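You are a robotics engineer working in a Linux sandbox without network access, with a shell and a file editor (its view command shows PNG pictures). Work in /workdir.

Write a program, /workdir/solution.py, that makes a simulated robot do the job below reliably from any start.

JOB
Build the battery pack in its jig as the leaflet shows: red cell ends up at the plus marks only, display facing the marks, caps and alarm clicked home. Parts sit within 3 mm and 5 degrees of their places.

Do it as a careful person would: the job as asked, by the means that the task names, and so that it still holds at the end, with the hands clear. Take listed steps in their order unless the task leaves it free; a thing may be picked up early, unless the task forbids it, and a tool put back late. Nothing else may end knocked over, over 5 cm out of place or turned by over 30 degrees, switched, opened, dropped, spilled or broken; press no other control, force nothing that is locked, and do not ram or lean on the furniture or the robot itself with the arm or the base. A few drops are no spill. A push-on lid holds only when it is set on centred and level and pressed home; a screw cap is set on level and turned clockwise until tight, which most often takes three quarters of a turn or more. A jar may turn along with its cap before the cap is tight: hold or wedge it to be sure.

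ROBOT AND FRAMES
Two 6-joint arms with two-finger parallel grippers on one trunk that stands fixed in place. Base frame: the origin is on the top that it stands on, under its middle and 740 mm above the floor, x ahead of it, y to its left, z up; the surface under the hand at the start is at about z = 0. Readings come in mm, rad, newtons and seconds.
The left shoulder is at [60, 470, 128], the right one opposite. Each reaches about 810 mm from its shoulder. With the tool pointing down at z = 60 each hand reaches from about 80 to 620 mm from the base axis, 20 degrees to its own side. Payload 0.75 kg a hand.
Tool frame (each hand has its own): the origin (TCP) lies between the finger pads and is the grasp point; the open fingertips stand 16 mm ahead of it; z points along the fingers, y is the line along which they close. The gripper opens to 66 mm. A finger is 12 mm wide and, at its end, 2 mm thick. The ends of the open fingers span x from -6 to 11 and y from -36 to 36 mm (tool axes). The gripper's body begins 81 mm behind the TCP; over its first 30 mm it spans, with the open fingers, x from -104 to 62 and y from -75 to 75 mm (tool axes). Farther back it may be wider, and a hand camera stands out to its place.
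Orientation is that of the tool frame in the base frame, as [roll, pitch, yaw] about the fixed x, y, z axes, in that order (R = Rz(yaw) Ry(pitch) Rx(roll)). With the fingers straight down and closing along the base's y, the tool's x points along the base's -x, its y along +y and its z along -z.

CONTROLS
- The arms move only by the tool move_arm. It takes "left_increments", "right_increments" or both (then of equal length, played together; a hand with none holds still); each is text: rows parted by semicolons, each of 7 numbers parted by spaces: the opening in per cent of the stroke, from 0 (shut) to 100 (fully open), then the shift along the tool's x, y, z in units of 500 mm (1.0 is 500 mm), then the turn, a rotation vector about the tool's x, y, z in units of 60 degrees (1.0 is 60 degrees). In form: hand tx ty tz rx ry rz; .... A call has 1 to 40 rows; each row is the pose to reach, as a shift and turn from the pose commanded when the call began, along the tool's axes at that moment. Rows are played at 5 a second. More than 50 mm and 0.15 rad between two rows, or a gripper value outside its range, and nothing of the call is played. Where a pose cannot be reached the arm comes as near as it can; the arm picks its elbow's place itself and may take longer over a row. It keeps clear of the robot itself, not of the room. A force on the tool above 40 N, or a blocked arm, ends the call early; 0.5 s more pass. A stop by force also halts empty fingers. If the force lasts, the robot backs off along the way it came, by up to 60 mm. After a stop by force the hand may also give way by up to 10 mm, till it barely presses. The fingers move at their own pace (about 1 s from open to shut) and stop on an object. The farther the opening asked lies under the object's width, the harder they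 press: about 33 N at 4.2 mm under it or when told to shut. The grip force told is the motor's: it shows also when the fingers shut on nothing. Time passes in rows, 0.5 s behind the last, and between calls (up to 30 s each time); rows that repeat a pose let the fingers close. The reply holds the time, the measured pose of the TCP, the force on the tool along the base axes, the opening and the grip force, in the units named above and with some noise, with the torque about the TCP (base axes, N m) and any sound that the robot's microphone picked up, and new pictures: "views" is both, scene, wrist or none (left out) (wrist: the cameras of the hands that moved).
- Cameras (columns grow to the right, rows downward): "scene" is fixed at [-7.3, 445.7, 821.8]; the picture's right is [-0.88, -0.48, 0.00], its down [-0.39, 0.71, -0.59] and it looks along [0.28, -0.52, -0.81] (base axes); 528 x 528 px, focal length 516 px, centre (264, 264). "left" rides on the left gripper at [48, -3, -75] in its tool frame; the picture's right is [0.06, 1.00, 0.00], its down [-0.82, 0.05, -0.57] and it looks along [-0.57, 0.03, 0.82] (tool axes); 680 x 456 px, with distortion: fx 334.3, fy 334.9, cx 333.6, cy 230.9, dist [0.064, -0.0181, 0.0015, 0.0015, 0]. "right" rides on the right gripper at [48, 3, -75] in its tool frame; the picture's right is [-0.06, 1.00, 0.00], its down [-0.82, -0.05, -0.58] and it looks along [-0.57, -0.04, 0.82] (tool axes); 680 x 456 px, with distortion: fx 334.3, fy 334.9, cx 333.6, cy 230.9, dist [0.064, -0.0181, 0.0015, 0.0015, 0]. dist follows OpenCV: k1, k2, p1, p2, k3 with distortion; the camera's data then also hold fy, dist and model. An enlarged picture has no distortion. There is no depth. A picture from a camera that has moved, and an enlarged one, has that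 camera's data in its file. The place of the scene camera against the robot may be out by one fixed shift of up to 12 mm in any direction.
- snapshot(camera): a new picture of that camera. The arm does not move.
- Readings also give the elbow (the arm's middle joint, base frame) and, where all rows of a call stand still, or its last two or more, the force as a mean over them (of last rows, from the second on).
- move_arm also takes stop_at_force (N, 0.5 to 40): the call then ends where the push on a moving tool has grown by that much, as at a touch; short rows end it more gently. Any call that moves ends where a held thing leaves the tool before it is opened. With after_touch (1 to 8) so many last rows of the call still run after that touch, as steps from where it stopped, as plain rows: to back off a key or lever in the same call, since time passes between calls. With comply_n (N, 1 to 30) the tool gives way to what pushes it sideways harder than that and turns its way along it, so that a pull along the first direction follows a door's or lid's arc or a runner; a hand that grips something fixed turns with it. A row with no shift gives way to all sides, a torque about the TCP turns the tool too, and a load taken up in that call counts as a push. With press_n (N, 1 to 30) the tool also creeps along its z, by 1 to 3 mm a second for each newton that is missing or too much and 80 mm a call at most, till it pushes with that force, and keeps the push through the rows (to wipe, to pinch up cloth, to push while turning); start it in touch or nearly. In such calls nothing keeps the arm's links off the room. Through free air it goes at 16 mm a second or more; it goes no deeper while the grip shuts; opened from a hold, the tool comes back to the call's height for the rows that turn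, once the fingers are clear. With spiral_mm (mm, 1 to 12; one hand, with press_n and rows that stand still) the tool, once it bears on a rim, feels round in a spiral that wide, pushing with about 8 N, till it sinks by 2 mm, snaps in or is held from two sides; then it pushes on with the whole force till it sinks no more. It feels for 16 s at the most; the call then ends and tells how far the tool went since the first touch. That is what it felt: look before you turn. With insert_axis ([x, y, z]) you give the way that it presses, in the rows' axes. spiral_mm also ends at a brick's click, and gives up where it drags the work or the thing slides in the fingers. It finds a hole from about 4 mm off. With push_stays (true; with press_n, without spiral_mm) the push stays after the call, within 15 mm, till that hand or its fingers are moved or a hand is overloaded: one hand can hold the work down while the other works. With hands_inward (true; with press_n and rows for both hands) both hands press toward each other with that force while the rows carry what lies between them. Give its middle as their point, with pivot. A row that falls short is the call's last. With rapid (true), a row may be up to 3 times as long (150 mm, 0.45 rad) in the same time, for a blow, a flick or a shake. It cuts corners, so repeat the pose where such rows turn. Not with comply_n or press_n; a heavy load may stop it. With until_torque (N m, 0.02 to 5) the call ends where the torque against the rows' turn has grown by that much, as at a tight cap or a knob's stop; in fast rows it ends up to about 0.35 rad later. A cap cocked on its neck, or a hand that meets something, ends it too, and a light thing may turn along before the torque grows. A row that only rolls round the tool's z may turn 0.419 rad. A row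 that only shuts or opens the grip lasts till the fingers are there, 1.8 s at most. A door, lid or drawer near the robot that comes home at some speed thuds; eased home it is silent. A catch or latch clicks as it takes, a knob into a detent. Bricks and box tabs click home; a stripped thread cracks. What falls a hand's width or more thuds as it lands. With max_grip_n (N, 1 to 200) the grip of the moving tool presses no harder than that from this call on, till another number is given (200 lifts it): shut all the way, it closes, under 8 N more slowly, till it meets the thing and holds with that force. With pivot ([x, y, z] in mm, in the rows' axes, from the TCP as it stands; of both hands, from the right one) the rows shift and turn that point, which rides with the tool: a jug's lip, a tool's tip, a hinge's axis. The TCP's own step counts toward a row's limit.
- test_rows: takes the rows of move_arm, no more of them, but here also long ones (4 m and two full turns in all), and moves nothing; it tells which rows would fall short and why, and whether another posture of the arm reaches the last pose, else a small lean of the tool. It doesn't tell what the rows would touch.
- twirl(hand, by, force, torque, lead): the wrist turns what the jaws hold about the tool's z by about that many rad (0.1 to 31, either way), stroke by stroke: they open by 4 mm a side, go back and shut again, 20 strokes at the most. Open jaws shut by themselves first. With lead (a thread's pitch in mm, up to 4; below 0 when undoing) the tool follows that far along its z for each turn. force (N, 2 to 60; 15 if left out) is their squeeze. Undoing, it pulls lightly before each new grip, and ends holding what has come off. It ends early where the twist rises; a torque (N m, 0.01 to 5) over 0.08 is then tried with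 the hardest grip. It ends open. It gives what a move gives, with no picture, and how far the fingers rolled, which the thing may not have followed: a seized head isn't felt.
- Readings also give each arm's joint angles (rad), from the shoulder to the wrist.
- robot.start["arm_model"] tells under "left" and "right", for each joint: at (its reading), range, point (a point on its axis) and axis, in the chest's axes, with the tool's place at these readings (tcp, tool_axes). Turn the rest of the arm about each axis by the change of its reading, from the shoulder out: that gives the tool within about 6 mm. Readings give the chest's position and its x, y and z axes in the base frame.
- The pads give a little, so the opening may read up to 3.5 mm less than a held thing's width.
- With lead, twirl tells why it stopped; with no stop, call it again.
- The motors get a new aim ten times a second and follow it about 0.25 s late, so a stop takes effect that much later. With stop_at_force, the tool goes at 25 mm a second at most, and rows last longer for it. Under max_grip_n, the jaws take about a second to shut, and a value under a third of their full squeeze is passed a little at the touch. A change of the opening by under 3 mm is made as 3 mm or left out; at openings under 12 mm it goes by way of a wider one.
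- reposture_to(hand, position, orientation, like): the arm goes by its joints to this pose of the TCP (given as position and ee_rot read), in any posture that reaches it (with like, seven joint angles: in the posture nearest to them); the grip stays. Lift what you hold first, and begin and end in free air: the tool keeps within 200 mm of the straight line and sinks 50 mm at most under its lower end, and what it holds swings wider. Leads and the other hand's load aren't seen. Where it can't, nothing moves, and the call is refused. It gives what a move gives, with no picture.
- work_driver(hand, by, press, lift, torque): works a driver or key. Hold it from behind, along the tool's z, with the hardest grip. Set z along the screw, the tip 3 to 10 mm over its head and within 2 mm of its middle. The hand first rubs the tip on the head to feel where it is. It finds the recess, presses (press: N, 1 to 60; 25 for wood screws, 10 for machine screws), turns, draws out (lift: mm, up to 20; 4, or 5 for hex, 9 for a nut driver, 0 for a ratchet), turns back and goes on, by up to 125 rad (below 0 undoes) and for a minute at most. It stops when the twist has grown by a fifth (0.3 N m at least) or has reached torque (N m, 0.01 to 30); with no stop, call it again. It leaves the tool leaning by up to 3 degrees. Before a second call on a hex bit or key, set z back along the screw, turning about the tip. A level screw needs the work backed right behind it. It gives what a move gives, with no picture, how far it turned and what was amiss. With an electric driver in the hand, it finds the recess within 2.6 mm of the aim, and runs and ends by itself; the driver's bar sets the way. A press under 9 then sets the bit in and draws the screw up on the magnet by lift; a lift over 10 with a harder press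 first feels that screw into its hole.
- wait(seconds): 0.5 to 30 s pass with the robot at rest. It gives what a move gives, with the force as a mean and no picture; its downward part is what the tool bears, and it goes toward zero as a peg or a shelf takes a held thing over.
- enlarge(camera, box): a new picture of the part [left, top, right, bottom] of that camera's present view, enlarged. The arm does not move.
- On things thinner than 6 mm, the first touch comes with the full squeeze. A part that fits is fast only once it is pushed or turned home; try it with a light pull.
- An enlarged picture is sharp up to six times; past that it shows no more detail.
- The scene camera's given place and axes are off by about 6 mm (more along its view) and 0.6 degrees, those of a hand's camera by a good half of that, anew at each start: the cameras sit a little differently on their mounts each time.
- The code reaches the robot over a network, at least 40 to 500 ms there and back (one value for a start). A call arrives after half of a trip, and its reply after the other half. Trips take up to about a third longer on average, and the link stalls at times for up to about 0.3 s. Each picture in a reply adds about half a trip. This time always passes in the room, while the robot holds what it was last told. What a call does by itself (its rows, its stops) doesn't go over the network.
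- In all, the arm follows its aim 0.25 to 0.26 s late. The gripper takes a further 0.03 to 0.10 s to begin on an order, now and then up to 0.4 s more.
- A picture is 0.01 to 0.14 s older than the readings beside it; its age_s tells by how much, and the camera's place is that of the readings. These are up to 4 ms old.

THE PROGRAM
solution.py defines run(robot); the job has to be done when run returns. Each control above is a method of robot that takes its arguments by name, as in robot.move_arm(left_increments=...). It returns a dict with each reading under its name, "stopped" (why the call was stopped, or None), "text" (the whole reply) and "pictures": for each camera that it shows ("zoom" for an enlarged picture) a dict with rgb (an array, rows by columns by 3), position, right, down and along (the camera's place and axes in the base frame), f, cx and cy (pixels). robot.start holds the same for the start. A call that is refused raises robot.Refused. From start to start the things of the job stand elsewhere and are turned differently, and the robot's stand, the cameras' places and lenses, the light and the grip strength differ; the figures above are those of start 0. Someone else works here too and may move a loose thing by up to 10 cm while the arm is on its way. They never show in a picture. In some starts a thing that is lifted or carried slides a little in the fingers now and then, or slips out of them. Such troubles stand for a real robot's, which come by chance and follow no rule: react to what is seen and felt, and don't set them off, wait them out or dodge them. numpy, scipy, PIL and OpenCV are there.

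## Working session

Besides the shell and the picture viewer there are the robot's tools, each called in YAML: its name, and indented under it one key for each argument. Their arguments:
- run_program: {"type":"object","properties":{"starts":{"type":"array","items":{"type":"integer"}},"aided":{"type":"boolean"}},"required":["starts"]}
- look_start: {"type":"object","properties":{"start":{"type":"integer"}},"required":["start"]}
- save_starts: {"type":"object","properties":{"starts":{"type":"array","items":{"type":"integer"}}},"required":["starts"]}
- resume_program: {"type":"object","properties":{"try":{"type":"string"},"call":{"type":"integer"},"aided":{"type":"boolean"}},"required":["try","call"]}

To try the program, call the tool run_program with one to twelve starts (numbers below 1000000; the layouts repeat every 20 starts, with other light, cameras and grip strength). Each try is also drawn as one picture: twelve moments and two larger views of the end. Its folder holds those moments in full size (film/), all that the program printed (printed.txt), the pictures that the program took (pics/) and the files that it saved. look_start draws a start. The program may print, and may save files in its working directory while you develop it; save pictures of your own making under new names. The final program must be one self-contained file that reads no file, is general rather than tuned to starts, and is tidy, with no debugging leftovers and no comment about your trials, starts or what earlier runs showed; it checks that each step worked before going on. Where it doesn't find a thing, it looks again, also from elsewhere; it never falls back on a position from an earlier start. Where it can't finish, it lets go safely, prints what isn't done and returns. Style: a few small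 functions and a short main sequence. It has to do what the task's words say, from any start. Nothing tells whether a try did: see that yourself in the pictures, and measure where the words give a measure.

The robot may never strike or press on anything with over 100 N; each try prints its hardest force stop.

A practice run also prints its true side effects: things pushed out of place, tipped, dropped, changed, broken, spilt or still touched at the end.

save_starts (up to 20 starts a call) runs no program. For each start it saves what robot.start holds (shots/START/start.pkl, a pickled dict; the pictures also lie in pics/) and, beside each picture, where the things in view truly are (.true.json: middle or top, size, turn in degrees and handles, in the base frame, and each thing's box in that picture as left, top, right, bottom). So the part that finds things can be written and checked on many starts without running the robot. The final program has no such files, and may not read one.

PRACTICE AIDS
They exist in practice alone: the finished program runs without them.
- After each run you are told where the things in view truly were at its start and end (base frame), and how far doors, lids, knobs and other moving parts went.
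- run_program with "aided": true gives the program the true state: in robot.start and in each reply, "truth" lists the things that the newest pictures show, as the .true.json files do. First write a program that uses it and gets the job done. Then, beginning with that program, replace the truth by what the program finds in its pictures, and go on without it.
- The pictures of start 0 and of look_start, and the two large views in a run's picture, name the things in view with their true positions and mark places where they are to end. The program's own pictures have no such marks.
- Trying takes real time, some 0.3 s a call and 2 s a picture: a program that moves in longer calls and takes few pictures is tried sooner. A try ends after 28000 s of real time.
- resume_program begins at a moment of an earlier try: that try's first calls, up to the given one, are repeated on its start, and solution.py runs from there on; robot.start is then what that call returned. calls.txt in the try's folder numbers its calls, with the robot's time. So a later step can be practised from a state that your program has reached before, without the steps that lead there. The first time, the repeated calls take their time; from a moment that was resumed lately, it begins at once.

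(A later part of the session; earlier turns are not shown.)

run_program:
  starts: [306,314,318,313,310,301,302,304,308,309]
  aided: true

```text
start 306: the program ran to its end; ended at 2840 s after 1701 calls; force stops 0; side effects: none; picture: runs/025_start306/film.png
truly, at the start (base frame, mm): battery cell middle [296.0, 285.0, 10.0], turned 0.0 degrees; battery cell middle [265.0, 117.0, 44.0], turned -65.0 degrees; battery cell middle [387.0, 183.0, 44.0], turned -116.0 degrees; battery cell middle [265.0, 162.0, 44.0], turned -15.0 degrees; battery cell middle [382.0, 44.0, 44.0], turned 106.0 degrees; battery cell middle [325.0, 207.0, 44.0], turned 35.0 degrees; cell spacer middle [183.0, 36.0, 15.0], turned -67.0 degrees; contact board middle [423.0, -137.0, 27.0], turned -90.0 degrees; lock cap middle [142.0, -131.0, 7.0], turned 78.0 degrees; lock cap middle [81.0, -146.0, 7.0], turned -22.0 degrees; socket cap middle [92.0, -260.0, 7.0], turned -92.0 degrees; voltage alarm middle [276.0, -148.0, 16.0], turned -92.0 degrees; cell case middle [282.0, -25.0, 52.0], turned -90.0 degrees; green project board middle [327.0, -25.0, 12.0], turned -90.0 degrees; battery pack leaflet middle [579.0, -21.0, 133.0], turned -89.0 degrees; blue club t-shirt middle [342.0, 428.0, 39.0], its own corners (two of the hem, then the upper outer ends) [[347.0, 509.0, 6.0], [364.0, 433.0, 5.0], [243.0, 412.0, 5.0], [415.0, 488.0, 7.0]], the middle of its top edge [289.0, 336.0, 6.0], 17% lying open
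truly, at the end (base frame, mm): battery cell middle [282.0, 37.0, 48.0], turned 173.0 degrees; battery cell middle [282.0, -88.0, 48.0], turned 167.0 degrees; battery cell middle [282.0, -63.0, 48.0], turned -25.0 degrees; battery cell middle [282.0, -38.0, 48.0], turned -81.0 degrees; battery cell middle [282.0, -13.0, 48.0], turned 70.0 degrees; battery cell middle [282.0, 12.0, 48.0], turned 11.0 degrees; cell spacer middle [282.0, -25.0, 75.0], turned -90.0 degrees; contact board middle [282.0, -26.0, 92.0], turned -90.0 degrees; lock cap middle [282.0, 58.0, 94.0], turned 156.0 degrees; lock cap middle [282.0, -109.0, 94.0], turned -6.0 degrees; socket cap middle [282.0, 14.0, 102.0], turned 90.0 degrees; voltage alarm middle [282.0, -58.0, 102.0], turned -90.0 degrees; blue club t-shirt middle [342.0, 428.0, 39.0], its own corners (two of the hem, then the upper outer ends) [[347.0, 509.0, 6.0], [364.0, 433.0, 5.0], [243.0, 412.0, 5.0], [415.0, 488.0, 7.0]], the middle of its top edge [289.0, 336.0, 6.0], 17% lying open; shirt tub middle [332.0, 437.0, 43.0], turned 180.0 degrees; landing pad middle [308.0, -463.0, 24.0], its own corners [[316.0, -469.0, 1.0], [233.0, -375.0, 10.0], [296.0, -412.0, 90.0], [411.0, -577.0, 1.0]], 19% lying open; cell case middle [282.0, -26.0, 52.0], turned -90.0 degrees
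Trying again: the spacer is not where it was.
Trying again: the socket cap is not where it was.
The pack is built.

start 314: the program ran to its end; ended at 2170 s after 1298 calls; force stops 0; side effects: none; picture: runs/025_start314/film.png
truly, at the start (base frame, mm): battery cell middle [162.0, 154.0, 35.0], turned 178.0 degrees; battery cell middle [265.0, 117.0, 44.0], turned -65.0 degrees; battery cell middle [325.0, 162.0, 44.0], turned -40.0 degrees; battery cell middle [265.0, 162.0, 44.0], turned -15.0 degrees; battery cell middle [350.0, 108.0, 44.0], turned 55.0 degrees; battery cell middle [325.0, 207.0, 44.0], turned 35.0 degrees; cell spacer middle [186.0, -30.0, 15.0], turned 107.0 degrees; contact board middle [423.0, -137.0, 27.0], turned -90.0 degrees; lock cap middle [100.0, -67.0, 7.0], turned 23.0 degrees; lock cap middle [13.0, -104.0, 7.0], turned -117.0 degrees; socket cap middle [192.0, -257.0, 12.0], turned -180.0 degrees; voltage alarm middle [285.0, -215.0, 25.0], turned -90.0 degrees; cell case middle [282.0, -25.0, 52.0], turned -90.0 degrees; green project board middle [327.0, -25.0, 12.0], turned -90.0 degrees; blue club t-shirt middle [342.0, 426.0, 39.0], its own corners (two of the hem, then the upper outer ends) [[346.0, 507.0, 6.0], [365.0, 431.0, 5.0], [243.0, 410.0, 5.0], [415.0, 487.0, 7.0]], the middle of its top edge [289.0, 334.0, 6.0], 17% lying open; shirt tub middle [332.0, 435.0, 43.0], turned -180.0 degrees
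truly, at the end (base frame, mm): battery cell middle [283.0, -62.0, 48.0], turned 113.0 degrees; battery cell middle [283.0, -37.0, 48.0], turned 13.0 degrees; battery cell middle [283.0, 38.0, 48.0], turned 12.0 degrees; battery cell middle [283.0, -87.0, 48.0], turned -10.0 degrees; battery cell middle [283.0, -12.0, 48.0], turned -11.0 degrees; battery cell middle [283.0, 13.0, 48.0], turned 11.0 degrees; cell spacer middle [283.0, -24.0, 75.0], turned 90.0 degrees; contact board middle [283.0, -24.0, 92.0], turned -90.0 degrees; lock cap middle [283.0, -108.0, 94.0], turned -21.0 degrees; lock cap middle [283.0, 59.0, 94.0], turned -167.0 degrees; socket cap middle [283.0, 16.0, 102.0], turned 90.0 degrees; voltage alarm middle [283.0, -56.0, 102.0], turned -90.0 degrees; blue club t-shirt middle [342.0, 426.0, 39.0], its own corners (two of the hem, then the upper outer ends) [[346.0, 507.0, 6.0], [365.0, 431.0, 5.0], [243.0, 410.0, 5.0], [415.0, 487.0, 7.0]], the middle of its top edge [289.0, 334.0, 6.0], 17% lying open; shirt tub middle [332.0, 435.0, 43.0], turned -180.0 degrees; landing pad middle [308.0, -463.0, 24.0], its own corners [[316.0, -469.0, 1.0], [233.0, -375.0, 10.0], [296.0, -412.0, 90.0], [411.0, -577.0, 1.0]], 19% lying open; cell case middle [283.0, -24.0, 52.0], turned -90.0 degrees
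Trying again: the socket cap is not where it was.
The pack is built.

start 318: the program ran to its end; ended at 2211 s after 1233 calls; force stops 0; side effects: none; picture: runs/025_start318/film.png
truly, at the start (base frame, mm): battery cell middle [210.0, 227.0, 44.0], turned -99.0 degrees; battery cell middle [265.0, 117.0, 44.0], turned -65.0 degrees; battery cell middle [388.0, 148.0, 44.0], turned 87.0 degrees; battery cell middle [265.0, 162.0, 44.0], turned -15.0 degrees; battery cell middle [360.0, 105.0, 44.0], turned -160.0 degrees; battery cell middle [325.0, 207.0, 44.0], turned 35.0 degrees; cell spacer middle [363.0, -137.0, 26.0], turned -90.0 degrees; contact board middle [423.0, -137.0, 27.0], turned -90.0 degrees; lock cap middle [162.0, -147.0, 7.0], turned -151.0 degrees; lock cap middle [186.0, -245.0, 8.0], turned 86.0 degrees; socket cap middle [140.0, -231.0, 7.0], turned -141.0 degrees; voltage alarm middle [309.0, -153.0, 16.0], turned -59.0 degrees; cell case middle [282.0, -25.0, 52.0], turned -90.0 degrees; green project board middle [327.0, -25.0, 12.0], turned -90.0 degrees; battery pack leaflet middle [589.0, -54.0, 133.0], turned -90.0 degrees; landing pad middle [307.0, -463.0, 24.0], its own corners [[316.0, -469.0, 1.0], [233.0, -375.0, 10.0], [296.0, -412.0, 90.0], [411.0, -577.0, 1.0]], 19% lying open
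truly, at the end (base frame, mm): battery cell middle [282.0, -12.0, 48.0], turned -128.0 degrees; battery cell middle [282.0, -37.0, 48.0], turned -110.0 degrees; battery cell middle [282.0, 38.0, 48.0], turned 49.0 degrees; battery cell middle [282.0, -87.0, 48.0], turned 15.0 degrees; battery cell middle [282.0, -62.0, 48.0], turned -87.0 degrees; battery cell middle [282.0, 13.0, 48.0], turned 153.0 degrees; cell spacer middle [282.0, -24.0, 75.0], turned -90.0 degrees; contact board middle [283.0, -24.0, 92.0], turned -90.0 degrees; lock cap middle [282.0, 59.0, 94.0], turned -27.0 degrees; lock cap middle [282.0, -108.0, 94.0], turned -49.0 degrees; socket cap middle [283.0, 16.0, 102.0], turned 88.0 degrees; voltage alarm middle [283.0, -56.0, 102.0], turned -90.0 degrees; blue club t-shirt middle [342.0, 426.0, 39.0], its own corners (two of the hem, then the upper outer ends) [[347.0, 507.0, 6.0], [365.0, 431.0, 5.0], [244.0, 410.0, 5.0], [415.0, 487.0, 7.0]], the middle of its top edge [289.0, 334.0, 6.0], 17% lying open; shirt tub middle [332.0, 435.0, 43.0], turned 180.0 degrees; landing pad middle [307.0, -463.0, 24.0], its own corners [[316.0, -469.0, 1.0], [233.0, -375.0, 10.0], [296.0, -412.0, 90.0], [411.0, -577.0, 1.0]], 19% lying open; cell case middle [282.0, -24.0, 52.0], turned -90.0 degrees
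Trying again: the socket cap is not where it was.
The pack is built.

start 313: the program ran to its end; ended at 2049 s after 1312 calls; force stops 0; side effects: none; picture: runs/025_start313/film.png
truly, at the start (base frame, mm): battery cell middle [143.0, 281.0, 35.0], turned -43.0 degrees; battery cell middle [265.0, 117.0, 44.0], turned -65.0 degrees; battery cell middle [325.0, 162.0, 44.0], turned -40.0 degrees; battery cell middle [265.0, 162.0, 44.0], turned -15.0 degrees; battery cell middle [325.0, 117.0, 44.0], turned 10.0 degrees; battery cell middle [325.0, 207.0, 44.0], turned 35.0 degrees; cell spacer middle [374.0, -195.0, 26.0], turned -92.0 degrees; contact board middle [423.0, -137.0, 27.0], turned -90.0 degrees; lock cap middle [105.0, -25.0, 7.0], turned -85.0 degrees; lock cap middle [187.0, -189.0, 8.0], turned 83.0 degrees; socket cap middle [205.0, -274.0, 16.0], turned -173.0 degrees; voltage alarm middle [256.0, -210.0, 16.0], turned 90.0 degrees; cell case middle [282.0, -25.0, 52.0], turned -90.0 degrees; green project board middle [327.0, -25.0, 12.0], turned -90.0 degrees; battery pack leaflet middle [594.0, -21.0, 133.0], turned -89.0 degrees; blue club t-shirt middle [342.0, 426.0, 39.0], its own corners (two of the hem, then the upper outer ends) [[346.0, 507.0, 6.0], [365.0, 431.0, 5.0], [243.0, 410.0, 5.0], [415.0, 487.0, 7.0]], the middle of its top edge [289.0, 334.0, 6.0], 17% lying open
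truly, at the end (base frame, mm): battery cell middle [283.0, 38.0, 48.0], turned 68.0 degrees; battery cell middle [283.0, -37.0, 48.0], turned -61.0 degrees; battery cell middle [283.0, -11.0, 48.0], turned 54.0 degrees; battery cell middle [283.0, 13.0, 48.0], turned -48.0 degrees; battery cell middle [283.0, -62.0, 48.0], turned 36.0 degrees; battery cell middle [283.0, -87.0, 48.0], turned 79.0 degrees; cell spacer middle [283.0, -24.0, 75.0], turned 90.0 degrees; contact board middle [283.0, -24.0, 92.0], turned -90.0 degrees; lock cap middle [283.0, -108.0, 94.0], turned 178.0 degrees; lock cap middle [283.0, 59.0, 94.0], turned -165.0 degrees; socket cap middle [283.0, 16.0, 102.0], turned 90.0 degrees; voltage alarm middle [283.0, -56.0, 102.0], turned -90.0 degrees; blue club t-shirt middle [342.0, 426.0, 39.0], its own corners (two of the hem, then the upper outer ends) [[346.0, 507.0, 6.0], [365.0, 431.0, 5.0], [243.0, 410.0, 5.0], [415.0, 487.0, 7.0]], the middle of its top edge [289.0, 334.0, 6.0], 17% lying open; shirt tub middle [332.0, 435.0, 43.0], turned -180.0 degrees; landing pad middle [308.0, -463.0, 24.0], its own corners [[316.0, -469.0, 1.0], [233.0, -375.0, 10.0], [296.0, -412.0, 90.0], [411.0, -577.0, 1.0]], 19% lying open; cell case middle [283.0, -24.0, 52.0], turned -90.0 degrees
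Trying again: the socket cap is not where it was.
The pack is built.

start 310: the program ran to its end; ended at 2353 s after 1482 calls; force stops 0; side effects: none; picture: runs/025_start310/film.png
truly, at the start (base frame, mm): battery cell middle [206.0, 217.0, 44.0], turned 25.0 degrees; battery cell middle [265.0, 117.0, 44.0], turned -65.0 degrees; battery cell middle [325.0, 162.0, 44.0], turned -40.0 degrees; battery cell middle [265.0, 162.0, 44.0], turned -15.0 degrees; battery cell middle [325.0, 117.0, 44.0], turned 10.0 degrees; battery cell middle [325.0, 207.0, 44.0], turned 35.0 degrees; cell spacer middle [398.0, 130.0, 17.0], turned 97.0 degrees; contact board middle [347.0, -71.0, 26.0], turned -103.0 degrees; lock cap middle [171.0, -58.0, 7.0], turned 138.0 degrees; lock cap middle [210.0, -140.0, 16.0], turned -85.0 degrees; socket cap middle [145.0, -177.0, 7.0], turned 38.0 degrees; voltage alarm middle [246.0, -123.0, 16.0], turned -73.0 degrees; cell case middle [282.0, -25.0, 52.0], turned -90.0 degrees; green project board middle [327.0, -25.0, 12.0], turned -90.0 degrees; battery pack leaflet middle [565.0, -5.0, 133.0], turned -90.0 degrees; blue club t-shirt middle [342.0, 426.0, 39.0], its own corners (two of the hem, then the upper outer ends) [[347.0, 507.0, 6.0], [365.0, 431.0, 5.0], [244.0, 410.0, 5.0], [415.0, 487.0, 7.0]], the middle of its top edge [289.0, 334.0, 6.0], 17% lying open
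truly, at the end (base frame, mm): battery cell middle [283.0, -12.0, 48.0], turned 57.0 degrees; battery cell middle [283.0, -37.0, 48.0], turned -34.0 degrees; battery cell middle [283.0, -62.0, 48.0], turned 0.0 degrees; battery cell middle [283.0, 13.0, 48.0], turned 68.0 degrees; battery cell middle [283.0, 38.0, 48.0], turned 78.0 degrees; battery cell middle [283.0, -87.0, 48.0], turned 97.0 degrees; cell spacer middle [282.0, -25.0, 75.0], turned -90.0 degrees; contact board middle [282.0, -24.0, 92.0], turned -90.0 degrees; lock cap middle [283.0, -108.0, 94.0], turned -1.0 degrees; lock cap middle [283.0, 59.0, 94.0], turned 18.0 degrees; socket cap middle [282.0, 16.0, 102.0], turned 90.0 degrees; voltage alarm middle [282.0, -56.0, 102.0], turned -90.0 degrees; blue club t-shirt middle [342.0, 426.0, 39.0], its own corners (two of the hem, then the upper outer ends) [[347.0, 507.0, 6.0], [365.0, 431.0, 5.0], [244.0, 410.0, 5.0], [415.0, 487.0, 7.0]], the middle of its top edge [289.0, 334.0, 6.0], 17% lying open; shirt tub middle [332.0, 435.0, 43.0], turned 180.0 degrees; landing pad middle [307.0, -463.0, 24.0], its own corners [[316.0, -469.0, 1.0], [233.0, -375.0, 10.0], [296.0, -412.0, 90.0], [411.0, -577.0, 1.0]], 19% lying open; cell case middle [283.0, -25.0, 52.0], turned -90.0 degrees
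Trying again: the socket cap is not where it was.
The pack is built.

start 301: the program ran to its end; ended at 2164 s after 1330 calls; force stops 0; side effects: none; picture: runs/025_start301/film.png
truly, at the start (base frame, mm): battery cell middle [298.0, 274.0, 35.0], turned 23.0 degrees; battery cell middle [265.0, 117.0, 44.0], turned -65.0 degrees; battery cell middle [427.0, 174.0, 44.0], turned -16.0 degrees; battery cell middle [265.0, 162.0, 44.0], turned -15.0 degrees; battery cell middle [389.0, 146.0, 44.0], turned -94.0 degrees; battery cell middle [325.0, 207.0, 44.0], turned 35.0 degrees; cell spacer middle [307.0, -304.0, 15.0], turned 176.0 degrees; contact board middle [423.0, -137.0, 27.0], turned -90.0 degrees; lock cap middle [91.0, -157.0, 7.0], turned -120.0 degrees; lock cap middle [88.0, -92.0, 7.0], turned 106.0 degrees; socket cap middle [128.0, -249.0, 7.0], turned -11.0 degrees; voltage alarm middle [265.0, -183.0, 16.0], turned 59.0 degrees; cell case middle [282.0, -25.0, 52.0], turned -90.0 degrees; green project board middle [327.0, -25.0, 12.0], turned -90.0 degrees; battery pack leaflet middle [589.0, -48.0, 133.0], turned -94.0 degrees; blue club t-shirt middle [342.0, 426.0, 39.0], its own corners (two of the hem, then the upper outer ends) [[347.0, 507.0, 6.0], [365.0, 431.0, 5.0], [244.0, 410.0, 5.0], [415.0, 487.0, 7.0]], the middle of its top edge [289.0, 334.0, 6.0], 17% lying open
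truly, at the end (base frame, mm): cell spacer middle [283.0, -24.0, 75.0], turned 90.0 degrees; contact board middle [283.0, -24.0, 92.0], turned -90.0 degrees; lock cap middle [283.0, 59.0, 94.0], turned 55.0 degrees; lock cap middle [283.0, -108.0, 94.0], turned -148.0 degrees; socket cap middle [283.0, 16.0, 102.0], turned 90.0 degrees; voltage alarm middle [283.0, -56.0, 102.0], turned -89.0 degrees; blue club t-shirt middle [342.0, 426.0, 39.0], its own corners (two of the hem, then the upper outer ends) [[347.0, 507.0, 6.0], [365.0, 431.0, 5.0], [244.0, 410.0, 5.0], [415.0, 487.0, 7.0]], the middle of its top edge [289.0, 334.0, 6.0], 17% lying open; shirt tub middle [332.0, 435.0, 43.0], turned 180.0 degrees; landing pad middle [307.0, -463.0, 24.0], its own corners [[316.0, -469.0, 1.0], [233.0, -375.0, 10.0], [296.0, -412.0, 90.0], [411.0, -577.0, 1.0]], 19% lying open; cell case middle [283.0, -25.0, 52.0], turned -90.0 degrees; green project board middle [327.0, -25.0, 12.0], turned -90.0 degrees
Trying again: the socket cap is not where it was.
The pack is built.

start 302: the program ran to its end; ended at 2302 s after 1343 calls; force stops 0; side effects: none; picture: runs/025_start302/film.png
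truly, at the start (base frame, mm): battery cell middle [208.0, 220.0, 44.0], turned 58.0 degrees; battery cell middle [265.0, 117.0, 44.0], turned -65.0 degrees; battery cell middle [386.0, 155.0, 44.0], turned 147.0 degrees; battery cell middle [265.0, 162.0, 44.0], turned -15.0 degrees; battery cell middle [376.0, 105.0, 44.0], turned -15.0 degrees; battery cell middle [325.0, 207.0, 44.0], turned 35.0 degrees; cell spacer middle [363.0, -137.0, 26.0], turned -90.0 degrees; contact board middle [177.0, -72.0, 12.0], turned 94.0 degrees; lock cap middle [280.0, -173.0, 16.0], turned 93.0 degrees; lock cap middle [182.0, -213.0, 8.0], turned -94.0 degrees; socket cap middle [102.0, -209.0, 7.0], turned -25.0 degrees; voltage alarm middle [314.0, -191.0, 16.0], turned 64.0 degrees; cell case middle [282.0, -25.0, 52.0], turned -90.0 degrees; green project board middle [327.0, -25.0, 12.0], turned -90.0 degrees; battery pack leaflet middle [588.0, -16.0, 133.0], turned -87.0 degrees; blue club t-shirt middle [342.0, 426.0, 39.0], its own corners (two of the hem, then the upper outer ends) [[346.0, 507.0, 6.0], [365.0, 431.0, 5.0], [243.0, 410.0, 5.0], [415.0, 487.0, 7.0]], the middle of its top edge [289.0, 334.0, 6.0], 17% lying open
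truly, at the end (base frame, mm): battery cell middle [283.0, -62.0, 48.0], turned 90.0 degrees; battery cell middle [282.0, -38.0, 48.0], turned -117.0 degrees; battery cell middle [282.0, 37.0, 48.0], turned -34.0 degrees; battery cell middle [283.0, -88.0, 48.0], turned -1.0 degrees; battery cell middle [282.0, -13.0, 48.0], turned -148.0 degrees; battery cell middle [282.0, 12.0, 48.0], turned -7.0 degrees; cell spacer middle [282.0, -25.0, 75.0], turned -90.0 degrees; contact board middle [282.0, -24.0, 92.0], turned -90.0 degrees; lock cap middle [282.0, 59.0, 94.0], turned 60.0 degrees; lock cap middle [282.0, -108.0, 94.0], turned 169.0 degrees; socket cap middle [281.0, 16.0, 102.0], turned 90.0 degrees; voltage alarm middle [282.0, -56.0, 102.0], turned -89.0 degrees; blue club t-shirt middle [342.0, 426.0, 39.0], its own corners (two of the hem, then the upper outer ends) [[346.0, 507.0, 6.0], [365.0, 431.0, 5.0], [243.0, 410.0, 5.0], [415.0, 487.0, 7.0]], the middle of its top edge [289.0, 334.0, 6.0], 17% lying open; shirt tub middle [332.0, 435.0, 43.0], turned -180.0 degrees; landing pad middle [308.0, -463.0, 24.0], its own corners [[316.0, -469.0, 1.0], [233.0, -375.0, 10.0], [296.0, -412.0, 90.0], [411.0, -577.0, 1.0]], 19% lying open; cell case middle [282.0, -25.0, 52.0], turned -90.0 degrees
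Trying again: the socket cap is not where it was.
The pack is built.

start 304: the program ran to its end; ended at 2704 s after 1734 calls; force stops 0; side effects: cells cap is still touched; picture: runs/025_start304/film.png
truly, at the start (base frame, mm): battery cell middle [302.0, 286.0, 10.0], turned 0.0 degrees; battery cell middle [265.0, 117.0, 44.0], turned -65.0 degrees; battery cell middle [427.0, 152.0, 44.0], turned -140.0 degrees; battery cell middle [265.0, 162.0, 44.0], turned -15.0 degrees; battery cell middle [405.0, 67.0, 44.0], turned -178.0 degrees; battery cell middle [325.0, 207.0, 44.0], turned 35.0 degrees; cell spacer middle [136.0, -144.0, 8.0], turned -122.0 degrees; contact board middle [392.0, -61.0, 25.0], turned -63.0 degrees; lock cap middle [244.0, -82.0, 16.0], turned -3.0 degrees; lock cap middle [252.0, -151.0, 16.0], turned 99.0 degrees; socket cap middle [137.0, -298.0, 7.0], turned 70.0 degrees; voltage alarm middle [285.0, -215.0, 25.0], turned -90.0 degrees; cell case middle [282.0, -25.0, 52.0], turned -90.0 degrees; green project board middle [327.0, -25.0, 12.0], turned -90.0 degrees; blue club t-shirt middle [342.0, 428.0, 39.0], its own corners (two of the hem, then the upper outer ends) [[347.0, 509.0, 6.0], [364.0, 433.0, 5.0], [243.0, 412.0, 5.0], [415.0, 489.0, 7.0]], the middle of its top edge [289.0, 336.0, 6.0], 17% lying open; shirt tub middle [332.0, 438.0, 43.0], turned 180.0 degrees
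truly, at the end (base frame, mm): battery cell middle [283.0, 38.0, 48.0], turned 158.0 degrees; battery cell middle [283.0, 13.0, 48.0], turned -51.0 degrees; battery cell middle [282.0, -12.0, 48.0], turned 145.0 degrees; battery cell middle [283.0, -87.0, 48.0], turned 21.0 degrees; battery cell middle [283.0, -62.0, 48.0], turned -153.0 degrees; battery cell middle [283.0, -37.0, 48.0], turned 73.0 degrees; cell spacer middle [283.0, -25.0, 75.0], turned -90.0 degrees; contact board middle [283.0, -24.0, 92.0], turned -90.0 degrees; lock cap middle [283.0, -108.0, 94.0], turned 101.0 degrees; lock cap middle [283.0, 59.0, 94.0], turned 108.0 degrees; socket cap middle [138.0, -191.0, 178.0], turned 90.0 degrees; voltage alarm middle [283.0, -56.0, 102.0], turned -90.0 degrees; blue club t-shirt middle [342.0, 428.0, 39.0], its own corners (two of the hem, then the upper outer ends) [[347.0, 509.0, 6.0], [364.0, 433.0, 5.0], [243.0, 412.0, 5.0], [415.0, 489.0, 7.0]], the middle of its top edge [289.0, 336.0, 6.0], 17% lying open; shirt tub middle [332.0, 438.0, 43.0], turned 180.0 degrees; cell case middle [283.0, -24.0, 52.0], turned -90.0 degrees; green project board middle [327.0, -25.0, 12.0], turned -90.0 degrees
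Trying again: the left arm was stopped (stopped in row 1 (left hand): the held thing left the tool; the commanded pose is now the measured one).
Trying again: the socket cap is not where it was.
Trying again: the right hand is caught on something.
Trying again: the right hand is caught on something.
Trying again: the right hand is caught on something.
Trying again: the right hand is caught on something.
Trying again: the right hand is caught on something.
The hands are not clear yet: the right hand is caught on something.
The hands are not clear yet: the right hand is caught on something.
The hands are not clear yet: the right hand is caught on something.
Not built in: socket cap.

start 308: the program ran to its end; ended at 2297 s after 1600 calls; force stops 0; side effects: none; picture: runs/025_start308/film.png
truly, at the start (base frame, mm): battery cell middle [143.0, 247.0, 10.0], turned -96.0 degrees; battery cell middle [265.0, 117.0, 44.0], turned -65.0 degrees; battery cell middle [325.0, 162.0, 44.0], turned -40.0 degrees; battery cell middle [265.0, 162.0, 44.0], turned -15.0 degrees; battery cell middle [358.0, 107.0, 44.0], turned 87.0 degrees; battery cell middle [325.0, 207.0, 44.0], turned 35.0 degrees; cell spacer middle [164.0, 58.0, 8.0], turned 102.0 degrees; contact board middle [423.0, -137.0, 27.0], turned -90.0 degrees; lock cap middle [140.0, -122.0, 7.0], turned -120.0 degrees; lock cap middle [217.0, -128.0, 16.0], turned -25.0 degrees; socket cap middle [175.0, -234.0, 7.0], turned -96.0 degrees; voltage alarm middle [267.0, -192.0, 16.0], turned 44.0 degrees; cell case middle [282.0, -25.0, 52.0], turned -90.0 degrees; green project board middle [327.0, -25.0, 12.0], turned -90.0 degrees; blue club t-shirt middle [342.0, 426.0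, 39.0], its own corners (two of the hem, then the upper outer ends) [[347.0, 507.0, 6.0], [365.0, 431.0, 5.0], [244.0, 410.0, 5.0], [415.0, 487.0, 7.0]], the middle of its top edge [289.0, 334.0, 6.0], 17% lying open; shirt tub middle [332.0, 435.0, 43.0], turned 180.0 degrees
truly, at the end (base frame, mm): battery cell middle [282.0, 38.0, 48.0], turned 170.0 degrees; battery cell middle [283.0, -37.0, 48.0], turned -53.0 degrees; battery cell middle [283.0, -62.0, 48.0], turned -178.0 degrees; battery cell middle [283.0, -87.0, 48.0], turned -20.0 degrees; battery cell middle [283.0, -12.0, 48.0], turned -172.0 degrees; battery cell middle [283.0, 12.0, 48.0], turned 55.0 degrees; cell spacer middle [282.0, -25.0, 75.0], turned 90.0 degrees; contact board middle [282.0, -25.0, 92.0], turned -90.0 degrees; lock cap middle [282.0, 59.0, 94.0], turned -54.0 degrees; lock cap middle [282.0, -108.0, 94.0], turned 52.0 degrees; socket cap middle [282.0, 15.0, 102.0], turned 89.0 degrees; voltage alarm middle [282.0, -57.0, 102.0], turned -90.0 degrees; blue club t-shirt middle [342.0, 426.0, 39.0], its own corners (two of the hem, then the upper outer ends) [[347.0, 507.0, 6.0], [365.0, 431.0, 5.0], [244.0, 410.0, 5.0], [415.0, 487.0, 7.0]], the middle of its top edge [289.0, 334.0, 6.0], 17% lying open; shirt tub middle [332.0, 435.0, 43.0], turned 180.0 degrees; landing pad middle [307.0, -463.0, 24.0], its own corners [[316.0, -469.0, 1.0], [233.0, -375.0, 10.0], [296.0, -412.0, 90.0], [411.0, -577.0, 1.0]], 19% lying open; cell case middle [282.0, -25.0, 52.0], turned -90.0 degrees
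Trying again: the socket cap has slipped.
The pack is built.

start 309: the program ran to its end; ended at 2338 s after 1570 calls; force stops 0; side effects: none; picture: runs/025_start309/film.png
truly, at the start (base frame, mm): battery cell middle [134.0, 56.0, 35.0], turned 102.0 degrees; battery cell middle [265.0, 117.0, 44.0], turned -65.0 degrees; battery cell middle [325.0, 162.0, 44.0], turned -40.0 degrees; battery cell middle [265.0, 162.0, 44.0], turned -15.0 degrees; battery cell middle [360.0, 105.0, 44.0], turned 121.0 degrees; battery cell middle [325.0, 207.0, 44.0], turned 35.0 degrees; cell spacer middle [132.0, -145.0, 8.0], turned 57.0 degrees; contact board middle [385.0, -23.0, 23.0], turned -80.0 degrees; lock cap middle [252.0, -182.0, 16.0], turned -73.0 degrees; lock cap middle [257.0, -229.0, 16.0], turned -147.0 degrees; socket cap middle [33.0, -264.0, 7.0], turned 13.0 degrees; voltage alarm middle [316.0, -247.0, 16.0], turned -73.0 degrees; cell case middle [282.0, -25.0, 52.0], turned -90.0 degrees; green project board middle [327.0, -25.0, 12.0], turned -90.0 degrees; battery pack leaflet middle [571.0, -29.0, 133.0], turned -91.0 degrees; landing pad middle [308.0, -463.0, 24.0], its own corners [[316.0, -469.0, 1.0], [233.0, -375.0, 10.0], [296.0, -412.0, 90.0], [411.0, -577.0, 1.0]], 19% lying open
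truly, at the end (base frame, mm): battery cell middle [282.0, -62.0, 48.0], turned -87.0 degrees; battery cell middle [283.0, -87.0, 48.0], turned 88.0 degrees; battery cell middle [283.0, 38.0, 48.0], turned -110.0 degrees; battery cell middle [283.0, -37.0, 48.0], turned -23.0 degrees; battery cell middle [282.0, -11.0, 48.0], turned -148.0 degrees; battery cell middle [283.0, 13.0, 48.0], turned -174.0 degrees; cell spacer middle [282.0, -24.0, 75.0], turned 90.0 degrees; contact board middle [283.0, -24.0, 92.0], turned -90.0 degrees; lock cap middle [282.0, 59.0, 94.0], turned -100.0 degrees; lock cap middle [282.0, -108.0, 94.0], turned -154.0 degrees; socket cap middle [283.0, 16.0, 102.0], turned 90.0 degrees; voltage alarm middle [283.0, -56.0, 102.0], turned -90.0 degrees; blue club t-shirt middle [342.0, 426.0, 39.0], its own corners (two of the hem, then the upper outer ends) [[346.0, 507.0, 6.0], [365.0, 431.0, 5.0], [243.0, 410.0, 5.0], [415.0, 487.0, 7.0]], the middle of its top edge [289.0, 334.0, 6.0], 17% lying open; shirt tub middle [332.0, 435.0, 43.0], turned -180.0 degrees; landing pad middle [308.0, -463.0, 24.0], its own corners [[316.0, -469.0, 1.0], [233.0, -375.0, 10.0], [296.0, -412.0, 90.0], [411.0, -577.0, 1.0]], 19% lying open; cell case middle [282.0, -24.0, 52.0], turned -90.0 degrees
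Trying again: the lock cap is not where it was.
Trying again: the socket cap is not where it was.
The pack is built.
```

```bash
cd /workdir && f=runs/025_start304/debug.txt; n=$(grep -n "caught" $f | head -1 | cut -d: -f1); sed -n "$((n-75)),$((n+45))p" $f | cut -c1-170
```

```text
    step [-0.12  0.18  6.4 ] [-0.09  0.35  0.23] [-0.8  0.6  3. ] 
    step [-0.12  0.08  6.3 ] [-0.09  0.35  0.23] [-0.7 -0.4  3. ] 
    step [0.5  0.37 5.1 ] [-0.09  0.35  0.11] [1.4 0.8 3.8] 
    step [0.4  0.37 5.  ] [-0.09  0.35  0.11] [ 1.3 -0.4  3.9] 
    step [0.3  0.27 5.  ] [-0.09  0.35  0.11] [0.8 0.7 2.8] 
    step [0.2  0.27 4.9 ] [-0.09  0.35  0.11] [0.9 0.5 3.6] 
    step [0.08 0.15 4.79] [-0.19  0.4   0.13] [-0.2  0.3  3.1] 
    step [-0.02  0.15  4.69] [-0.19  0.4   0.13] [-0.2  1.1  1.9] 
    step [-0.02  0.05  4.69] [-0.19  0.4   0.13] [-0.5  0.5  1.8] 
    step [-0.12 -0.05  4.59] [-0.19  0.4   0.13] [-0.2  0.4  1.7] 
    step [-0.22 -0.05  4.59] [-0.19  0.4   0.13] [-0.1  0.7  3. ] 
    step [-0.24 -0.05  4.49] [-0.14  0.5   0.13] [-0.5 -0.6  2. ] 
    step [-0.34 -0.05  4.49] [-0.14  0.5   0.13] [-0.9  0.5  2.3] 
    step [-0.34 -0.15  4.49] [-0.14  0.5   0.13] [0.3 1.2 1.7] 
    step [-0.24 -0.05  4.18] [-0.15  0.5   0.36] [-0.7  0.5  4.2] 
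    step [-0.24 -0.16  4.08] [-0.15  0.5   0.36] [-1.2  1.1  3.6] 
    step [0.07 0.04 3.59] [-0.15  0.49  0.36] [-1.8 -0.1  4.7] 
    step [0.07 0.04 3.49] [-0.15  0.49  0.36] [-1.   0.1  3.2] 
    step [0.07 0.04 3.39] [-0.15  0.49  0.36] [-0.9  0.3  3.8] 
    step [-0.03 -0.06  3.39] [-0.15  0.49  0.36] [-2.2  0.   4.2] 
    step [-0.03 -0.06  3.29] [-0.15  0.5   0.25] [-1.8  0.4  4.1] 
    step [-0.03 -0.06  3.29] [-0.15  0.5   0.25] [-0.9  0.3  3.1] 
    step [-0.13 -0.06  3.29] [-0.15  0.5   0.25] [-1.7  0.3  4.1] 
    step [-0.12 -0.17  3.19] [-0.15  0.5   0.25] [-1.9 -0.4  2.9] 
    step [-0.12 -0.17  3.19] [-0.15  0.5   0.25] [-1.6  0.4  3.6] 
    step [ 0.29 -0.18  2.19] [-0.15  0.49  0.24] [-1.  -1.3  4.6] 
    step [1.04 0.34 1.91] [-0.11  0.34  0.11] [0.  0.3 4. ] 
    step [0.94 0.34 1.81] [-0.11  0.34  0.11] [-0.9 -0.8  4. ] 
    step [0.84 0.34 1.71] [-0.11  0.34  0.11] [-0.1 -0.8  3.8] 
    step [0.74 0.24 1.71] [-0.11  0.34  0.11] [-0.4 -0.5  4.4] 
    step [0.64 0.24 1.61] [-0.11  0.34  0.11] [-2.2 -0.3  3.7] 
    step [0.54 0.24 1.51] [-0.11  0.34  0.11] [-0.4 -1.2  3.2] 
    step [0.53 0.23 1.5 ] [-0.15  0.37  0.12] [-0.4 -1.7  3.2] 
    step [ 0.44 -0.08  1.3 ] [-0.16  0.37  0.12] [-1.7 -1.7  3.8] 
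    step [ 0.44 -0.08  1.3 ] [-0.16  0.37  0.12] [-1.2 -0.9  2.1] 
    step [ 0.34 -0.08  1.2 ] [-0.16  0.37  0.12] [-0.4 -0.5  3. ] 
    step [ 0.32 -0.08  1.2 ] [-0.11  0.46  0.12] [-0.4 -0.7  2.4] 
    step [ 0.22 -0.08  1.1 ] [-0.11  0.46  0.12] [-0.5  0.2  2.3] 
    step [ 0.22 -0.08  1.1 ] [-0.11  0.46  0.12] [-1.2 -0.3  2.3] 
    step [ 0.22 -0.08  1.1 ] [-0.11  0.46  0.12] [-1.4 -1.1  1.8] 
    step [ 0.12 -0.08  1.  ] [-0.1   0.46  0.12] [-0.1 -0.1  1.9] 
    step [ 0.12 -0.08  1.  ] [-0.1   0.46  0.12] [-0.1 -0.1  2.2] 
    step [ 0.12 -0.08  1.  ] [-0.1   0.46  0.12] [-0.5 -0.7  1.6] 
    step [ 0.12 -0.08  1.  ] [-0.1   0.46  0.12] [-0.8 -0.9  1.2] 
    step [ 0.02 -0.08  0.9 ] [-0.1   0.46  0.12] [-1.8 -0.8  2.2] 
    step [ 0.02 -0.08  0.9 ] [-0.1   0.46  0.12] [-1.8 -1.   2. ] 
    step [ 0.02 -0.08  0.9 ] [-0.1   0.46  0.12] [-0.6 -0.9  1.8] 
    step [ 0.02 -0.08  0.9 ] [-0.1   0.46  0.12] [-0.6 -0.8  1.2] 
    step [ 0.02 -0.08  0.9 ] [-0.1   0.46  0.12] [-0.9 -0.8  1.4] 
    step [ 0.02 -0.08  0.8 ] [-0.11  0.46  0.12] [-1.2 -1.1  1.9] 
    step [-0.08 -0.08  0.8 ] [-0.1   0.46  0.12] [-1.4  0.1  1.9] 
    step [-0.11 -0.1   0.69] [-0.2   0.52  0.14] [-2.6 -2.2  3.1] 
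    step [0.91 1.05 0.14] [-0.11  0.09  0.08] [ 7.5  2.2 -1.6] 
  gripped 20.1 of 21.0 [-0.03  1.26  0.05  0.04  0.02  0.05]
    step [29.78 21.99 34.25] [1.21 4.19 1.01] [-0.4  1.4 -7.5] 
  sight right share 0.73 [ 1.28  0.77 -0.18  0.17 -0.15 -0.17] [0.71 0.67 0.4  0.12 0.11 0.06]
  kept off [0.18 0.52 0.55]
  refit share 0.76 [-0.16 -0.27 -0.46 -0.2  -0.4   0.11] wide 1 
  [show 57]
    step [ 41.65  14.23 260.91] [1.45 2.18 0.37] [ 3.6 10.5  5.8] 
    step [ 39.88   9.11 253.15] [1.05 1.61 0.71] [ 4.1 10.8  5.8] 
    step [ 38.49   5.56 245.72] [0.89 1.06 0.79] [3.1 9.9 5.5] 
    step [ 36.65   1.96 237.4 ] [0.89 1.07 0.78] [3.  9.4 5.7] 
    step [ 34.46  -1.67 229.88] [0.79 0.46 1.15] [3.  9.4 4.5] 
    step [ 33.27  -2.23 222.05] [0.62 0.59 0.89] [ 3.  10.1  4.5] 
    step [ 29.87  -2.55 214.63] [0.62 0.62 0.87] [3.3 9.9 4.5] 
    step [ 27.34  -3.51 207.34] [0.8  0.42 0.77] [ 2.1 10.2  4.5] 
    step [ 25.9   -5.68 200.1 ] [0.57 0.44 0.67] [3.3 9.3 3.9] 
    step [ 23.42  -5.79 193.  ] [0.57 0.46 0.66] [ 2.3 10.1  3.8] 
    step [ 20.62  -5.73 189.48] [0.52 0.1  0.53] [2.6 6.8 3.7] 
    step [ 18.15  -6.15 185.37] [0.52 0.12 0.41] [0.9 6.1 3.8] 
    step [ 16.6   -5.96 183.06] [0.52 0.13 0.41] [1.6 6.1 3.8] 
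    step [ 15.47  -5.35 182.07] [0.58 0.09 0.42] [0.9 3.4 3.8] 
    step [ 13.83  -4.93 181.18] [0.69 0.1  0.43] [1.2 3.2 3.7] 
    step [ 11.57  -4.32 179.58] [0.8  0.12 0.45] [0.7 1.8 4.3] 
TROUBLE the right hand is caught on something
  sight right share 0.00  
  refit share 0.75 [-0.24  2.12  1.63  0.42 -0.14  0.02] wide 2 
  [show 58]
    step [ 40.68  14.34 249.07] [0.98 2.49 0.36] [ 5.5 10.1  5.6] 
    step [ 39.14   9.48 241.45] [1.1  1.45 0.56] [5.1 8.9 5.1] 
    step [ 36.74   6.4  234.32] [0.88 1.12 0.48] [ 5.1 10.5  5.4] 
    step [ 35.43   2.3  225.78] [0.6  0.59 0.63] [5.4 8.9 4.8] 
    step [ 33.    -1.87 217.98] [0.72 0.48 0.59] [5.2 8.7 4.9] 
    step [ 31.1   -2.88 210.58] [0.71 0.48 0.7 ] [5.2 8.9 4.5] 
    step [ 28.53  -3.99 204.66] [0.38 0.26 0.63] [4.9 8.4 3.5] 
    step [ 25.39  -4.55 196.16] [0.21 0.27 0.64] [5.2 9.6 4.3] 
    step [ 23.7   -5.75 188.46] [0.21 0.27 0.63] [5.3 9.4 3.4] 
    step [ 20.92  -5.88 182.58] [0.44 0.11 0.69] [ 5.1 10.2  3.5] 
    step [ 19.43  -5.13 179.4 ] [0.61 0.   0.66] [5.2 8.1 3.9] 
    step [ 17.2   -5.99 174.5 ] [0.44 0.01 0.56] [3.9 9.8 3.7] 
    step [ 15.47  -4.53 173.22] [ 0.62 -0.03  0.53] [3.2 7.4 2.8] 
    step [ 14.49  -4.24 171.63] [ 0.62 -0.14  0.64] [4.6 7.  4.2] 
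    step [ 12.13  -3.5  171.53] [ 0.4  -0.22  0.05] [1.1 2.9 2.5] 
    step [  9.98  -2.91 171.34] [ 0.4  -0.2   0.05] [1.5 3.2 4.4] 
TROUBLE the right hand is caught on something
  sight right share 0.00  
  refit share 0.76 [ 0.03 -0.4  -0.09 -0.09 -0.12 -0.12] wide 1 
  [show 59]
    step [ 41.6   13.42 255.4 ] [1.49 2.09 0.46] [4.9 9.6 5.7] 
    step [ 39.88   9.4  247.58] [1.44 1.64 0.35] [5.3 9.8 5.9] 
    step [ 37.95   5.59 239.53] [1.1  1.12 0.46] [5.7 9.9 6.4] 
    step [ 35.74   0.82 232.  ] [0.94 0.6  0.76] [4.7 9.6 5.4] 
    step [ 32.97  -1.32 223.99] [0.83 0.09 0.83] [5.8 9.5 4.1] 
    step [ 31.27  -2.52 216.19] [0.83 0.09 0.7 ] [ 5.  10.2  3.9] 
    step [ 28.35  -3.93 209.09] [0.83 0.1  0.68] [5.9 9.4 5.3] 
    step [ 26.37  -4.75 202.26] [ 0.44 -0.06  0.62] [4.6 8.5 4.1] 
    step [ 24.24  -4.79 194.16] [ 0.32 -0.06  0.63] [5.3 8.9 3.9] 
    step [ 21.62  -5.5  187.67] [ 0.32 -0.05  0.62] [5.9 9.7 3. ] 
    step [ 19.35  -7.   181.37] [ 0.33 -0.16  0.61] [5.4 9.7 3.5] 
    step [ 17.2   -6.11 178.48] [ 0.33 -0.14  0.6 ] [4.6 9.8 4.3] 
    step [ 15.69  -6.11 176.19] [ 0.33 -0.19  0.6 ] [4.8 8.7 3.7] 
    step [ 13.98  -5.47 174.41] [ 0.45 -0.28  0.17] [3.8 8.1 3. ] 
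    step [ 12.36  -4.14 173.73] [ 0.56 -0.38  0.15] [3.6 6.7 3.6] 
    step [ 11.04  -3.7  172.35] [ 0.68 -0.37  0.07] [2.5 6.6 4.1] 
TROUBLE the right hand is caught on something
  sight right share 0.00  
  refit share 0.75 [ 0.03  0.18  0.19 -0.04  0.06 -0.05] wide 1 
  [show 60]
    step [ 42.16  13.36 258.33] [1.8  1.86 0.64] [6.1 9.7 5.9] 
    step [ 39.91   9.05 250.38] [1.46 1.46 0.46] [ 5.9 10.2  5. ] 
```

```bash
cd /workdir && for d in runs/025_*; do echo == $d; grep -E "FAULT|^  level|TROUBLE|FLIPPED|^  left (9|1[0-9]|2[0-9])|END" $d/debug.txt | uniq | cut -c1-130; done
```

```text
== runs/025_start301
FAULT spacer 1 1
  level 6.887727464074473 [-0.55 -0.3  24.68 -2.14  0.22 -0.05]
  level 0.46312159668258346 [-0.7   0.09 22.52 -0.12  0.2   0.03]
FAULT cap
  refit share 0.76 [ 1.69 -0.06 -0.44 -0.1  -1.21 -1.08] wide 1 FLIPPED
TROUBLE the socket cap is not where it was
END real 1766 cpu 265
== runs/025_start302
FAULT spacer 1 -1
  level 4.947139552187608 [ 0.14 -0.37 23.42 -1.53  0.21  0.25]
  level 0.33745209041905255 [-0.69  0.43 22.13  0.04  0.42  0.06]
FAULT cap
  refit share 0.75 [ 3.41 -0.43 -1.28 -0.31 -0.98 -0.81] wide 1 FLIPPED
TROUBLE the socket cap is not where it was
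END real 1765 cpu 251
== runs/025_start304
TROUBLE the left arm was stopped (stopped in row 1 (left hand): the held thing left the tool; the commanded pose is now the measur
FAULT spacer 1 1
  level 10.965027142185516 [ 0.21  0.05 22.33 -3.45  0.08 -0.09]
  level 0.5102521549122336 [ 0.7   0.37 20.97 -0.11 -0.33  0.05]
TROUBLE the socket cap is not where it was
TROUBLE the right hand is caught on something
END real 2008 cpu 353
== runs/025_start306
TROUBLE the spacer is not where it was
FAULT spacer 1 1
  level 0.12457902479387784 [ 0.59 -0.74 22.1  -0.03 -0.08 -0.15]
FAULT cap
  refit share 0.76 [ 1.61 -0.26 -0.14  0.39  1.57 -0.74] wide 1 FLIPPED
TROUBLE the socket cap is not where it was
END real 2095 cpu 375
== runs/025_start308
FAULT spacer 1 1
  level 1.4922954505187178 [ 0.09  0.68 22.44  0.37  0.67 -0.01]
FAULT cap
  refit share 0.65 [-0.94  0.07  1.82  0.05 -0.58  0.37] wide 1 FLIPPED
TROUBLE the socket cap has slipped
  refit share 0.57 [ 1.46 -1.12 -0.24  0.23  0.33  0.02] wide 4 FLIPPED
END real 1923 cpu 345
== runs/025_start309
FAULT spacer 1 -1
  level 0.23745115490998359 [-1.2   0.85 22.76 -0.01  0.41  0.05]
TROUBLE the lock cap is not where it was
FAULT cap
  refit share 0.73 [ 3.03 -0.59 -0.07 -0.25 -0.84 -1.1 ] wide 1 FLIPPED
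TROUBLE the socket cap is not where it was
END real 1991 cpu 372
== runs/025_start310
FAULT spacer 1 -1
  level 1.3417917938727228 [-0.59  0.87 22.79  0.35  0.49  0.04]
FAULT cap
  refit share 0.75 [-2.71  2.54  1.05  0.19  0.44  0.72] wide 1 FLIPPED
TROUBLE the socket cap is not where it was
END real 1894 cpu 305
== runs/025_start313
FAULT spacer 1 -1
  level 1.4671479787735962 [ 0.46 -0.59 21.8  -0.46 -0.   -0.05]
FAULT cap
  refit share 0.41 [ 1.8  -0.06  1.87  2.47  4.05 -1.56] wide 4 FLIPPED
TROUBLE the socket cap is not where it was
END real 1680 cpu 282
== runs/025_start314
FAULT spacer 1 1
  level 0.24781871184383775 [ 0.55 -1.03 21.69 -0.04  0.25 -0.18]
FAULT cap
  refit share 0.72 [-0.44  0.73  0.91  1.48  2.21 -0.53] wide 1 FLIPPED
TROUBLE the socket cap is not where it was
END real 1728 cpu 256
== runs/025_start318
FAULT spacer 1 -1
  level 0.4215115986381335 [-0.95  0.05 22.49 -0.04  0.59 -0.05]
FAULT cap
  refit share 0.70 [ 0.92 -0.93 -0.37  1.06  2.01 -0.13] wide 1 FLIPPED
TROUBLE the socket cap is not where it was
END real 1678 cpu 238
```

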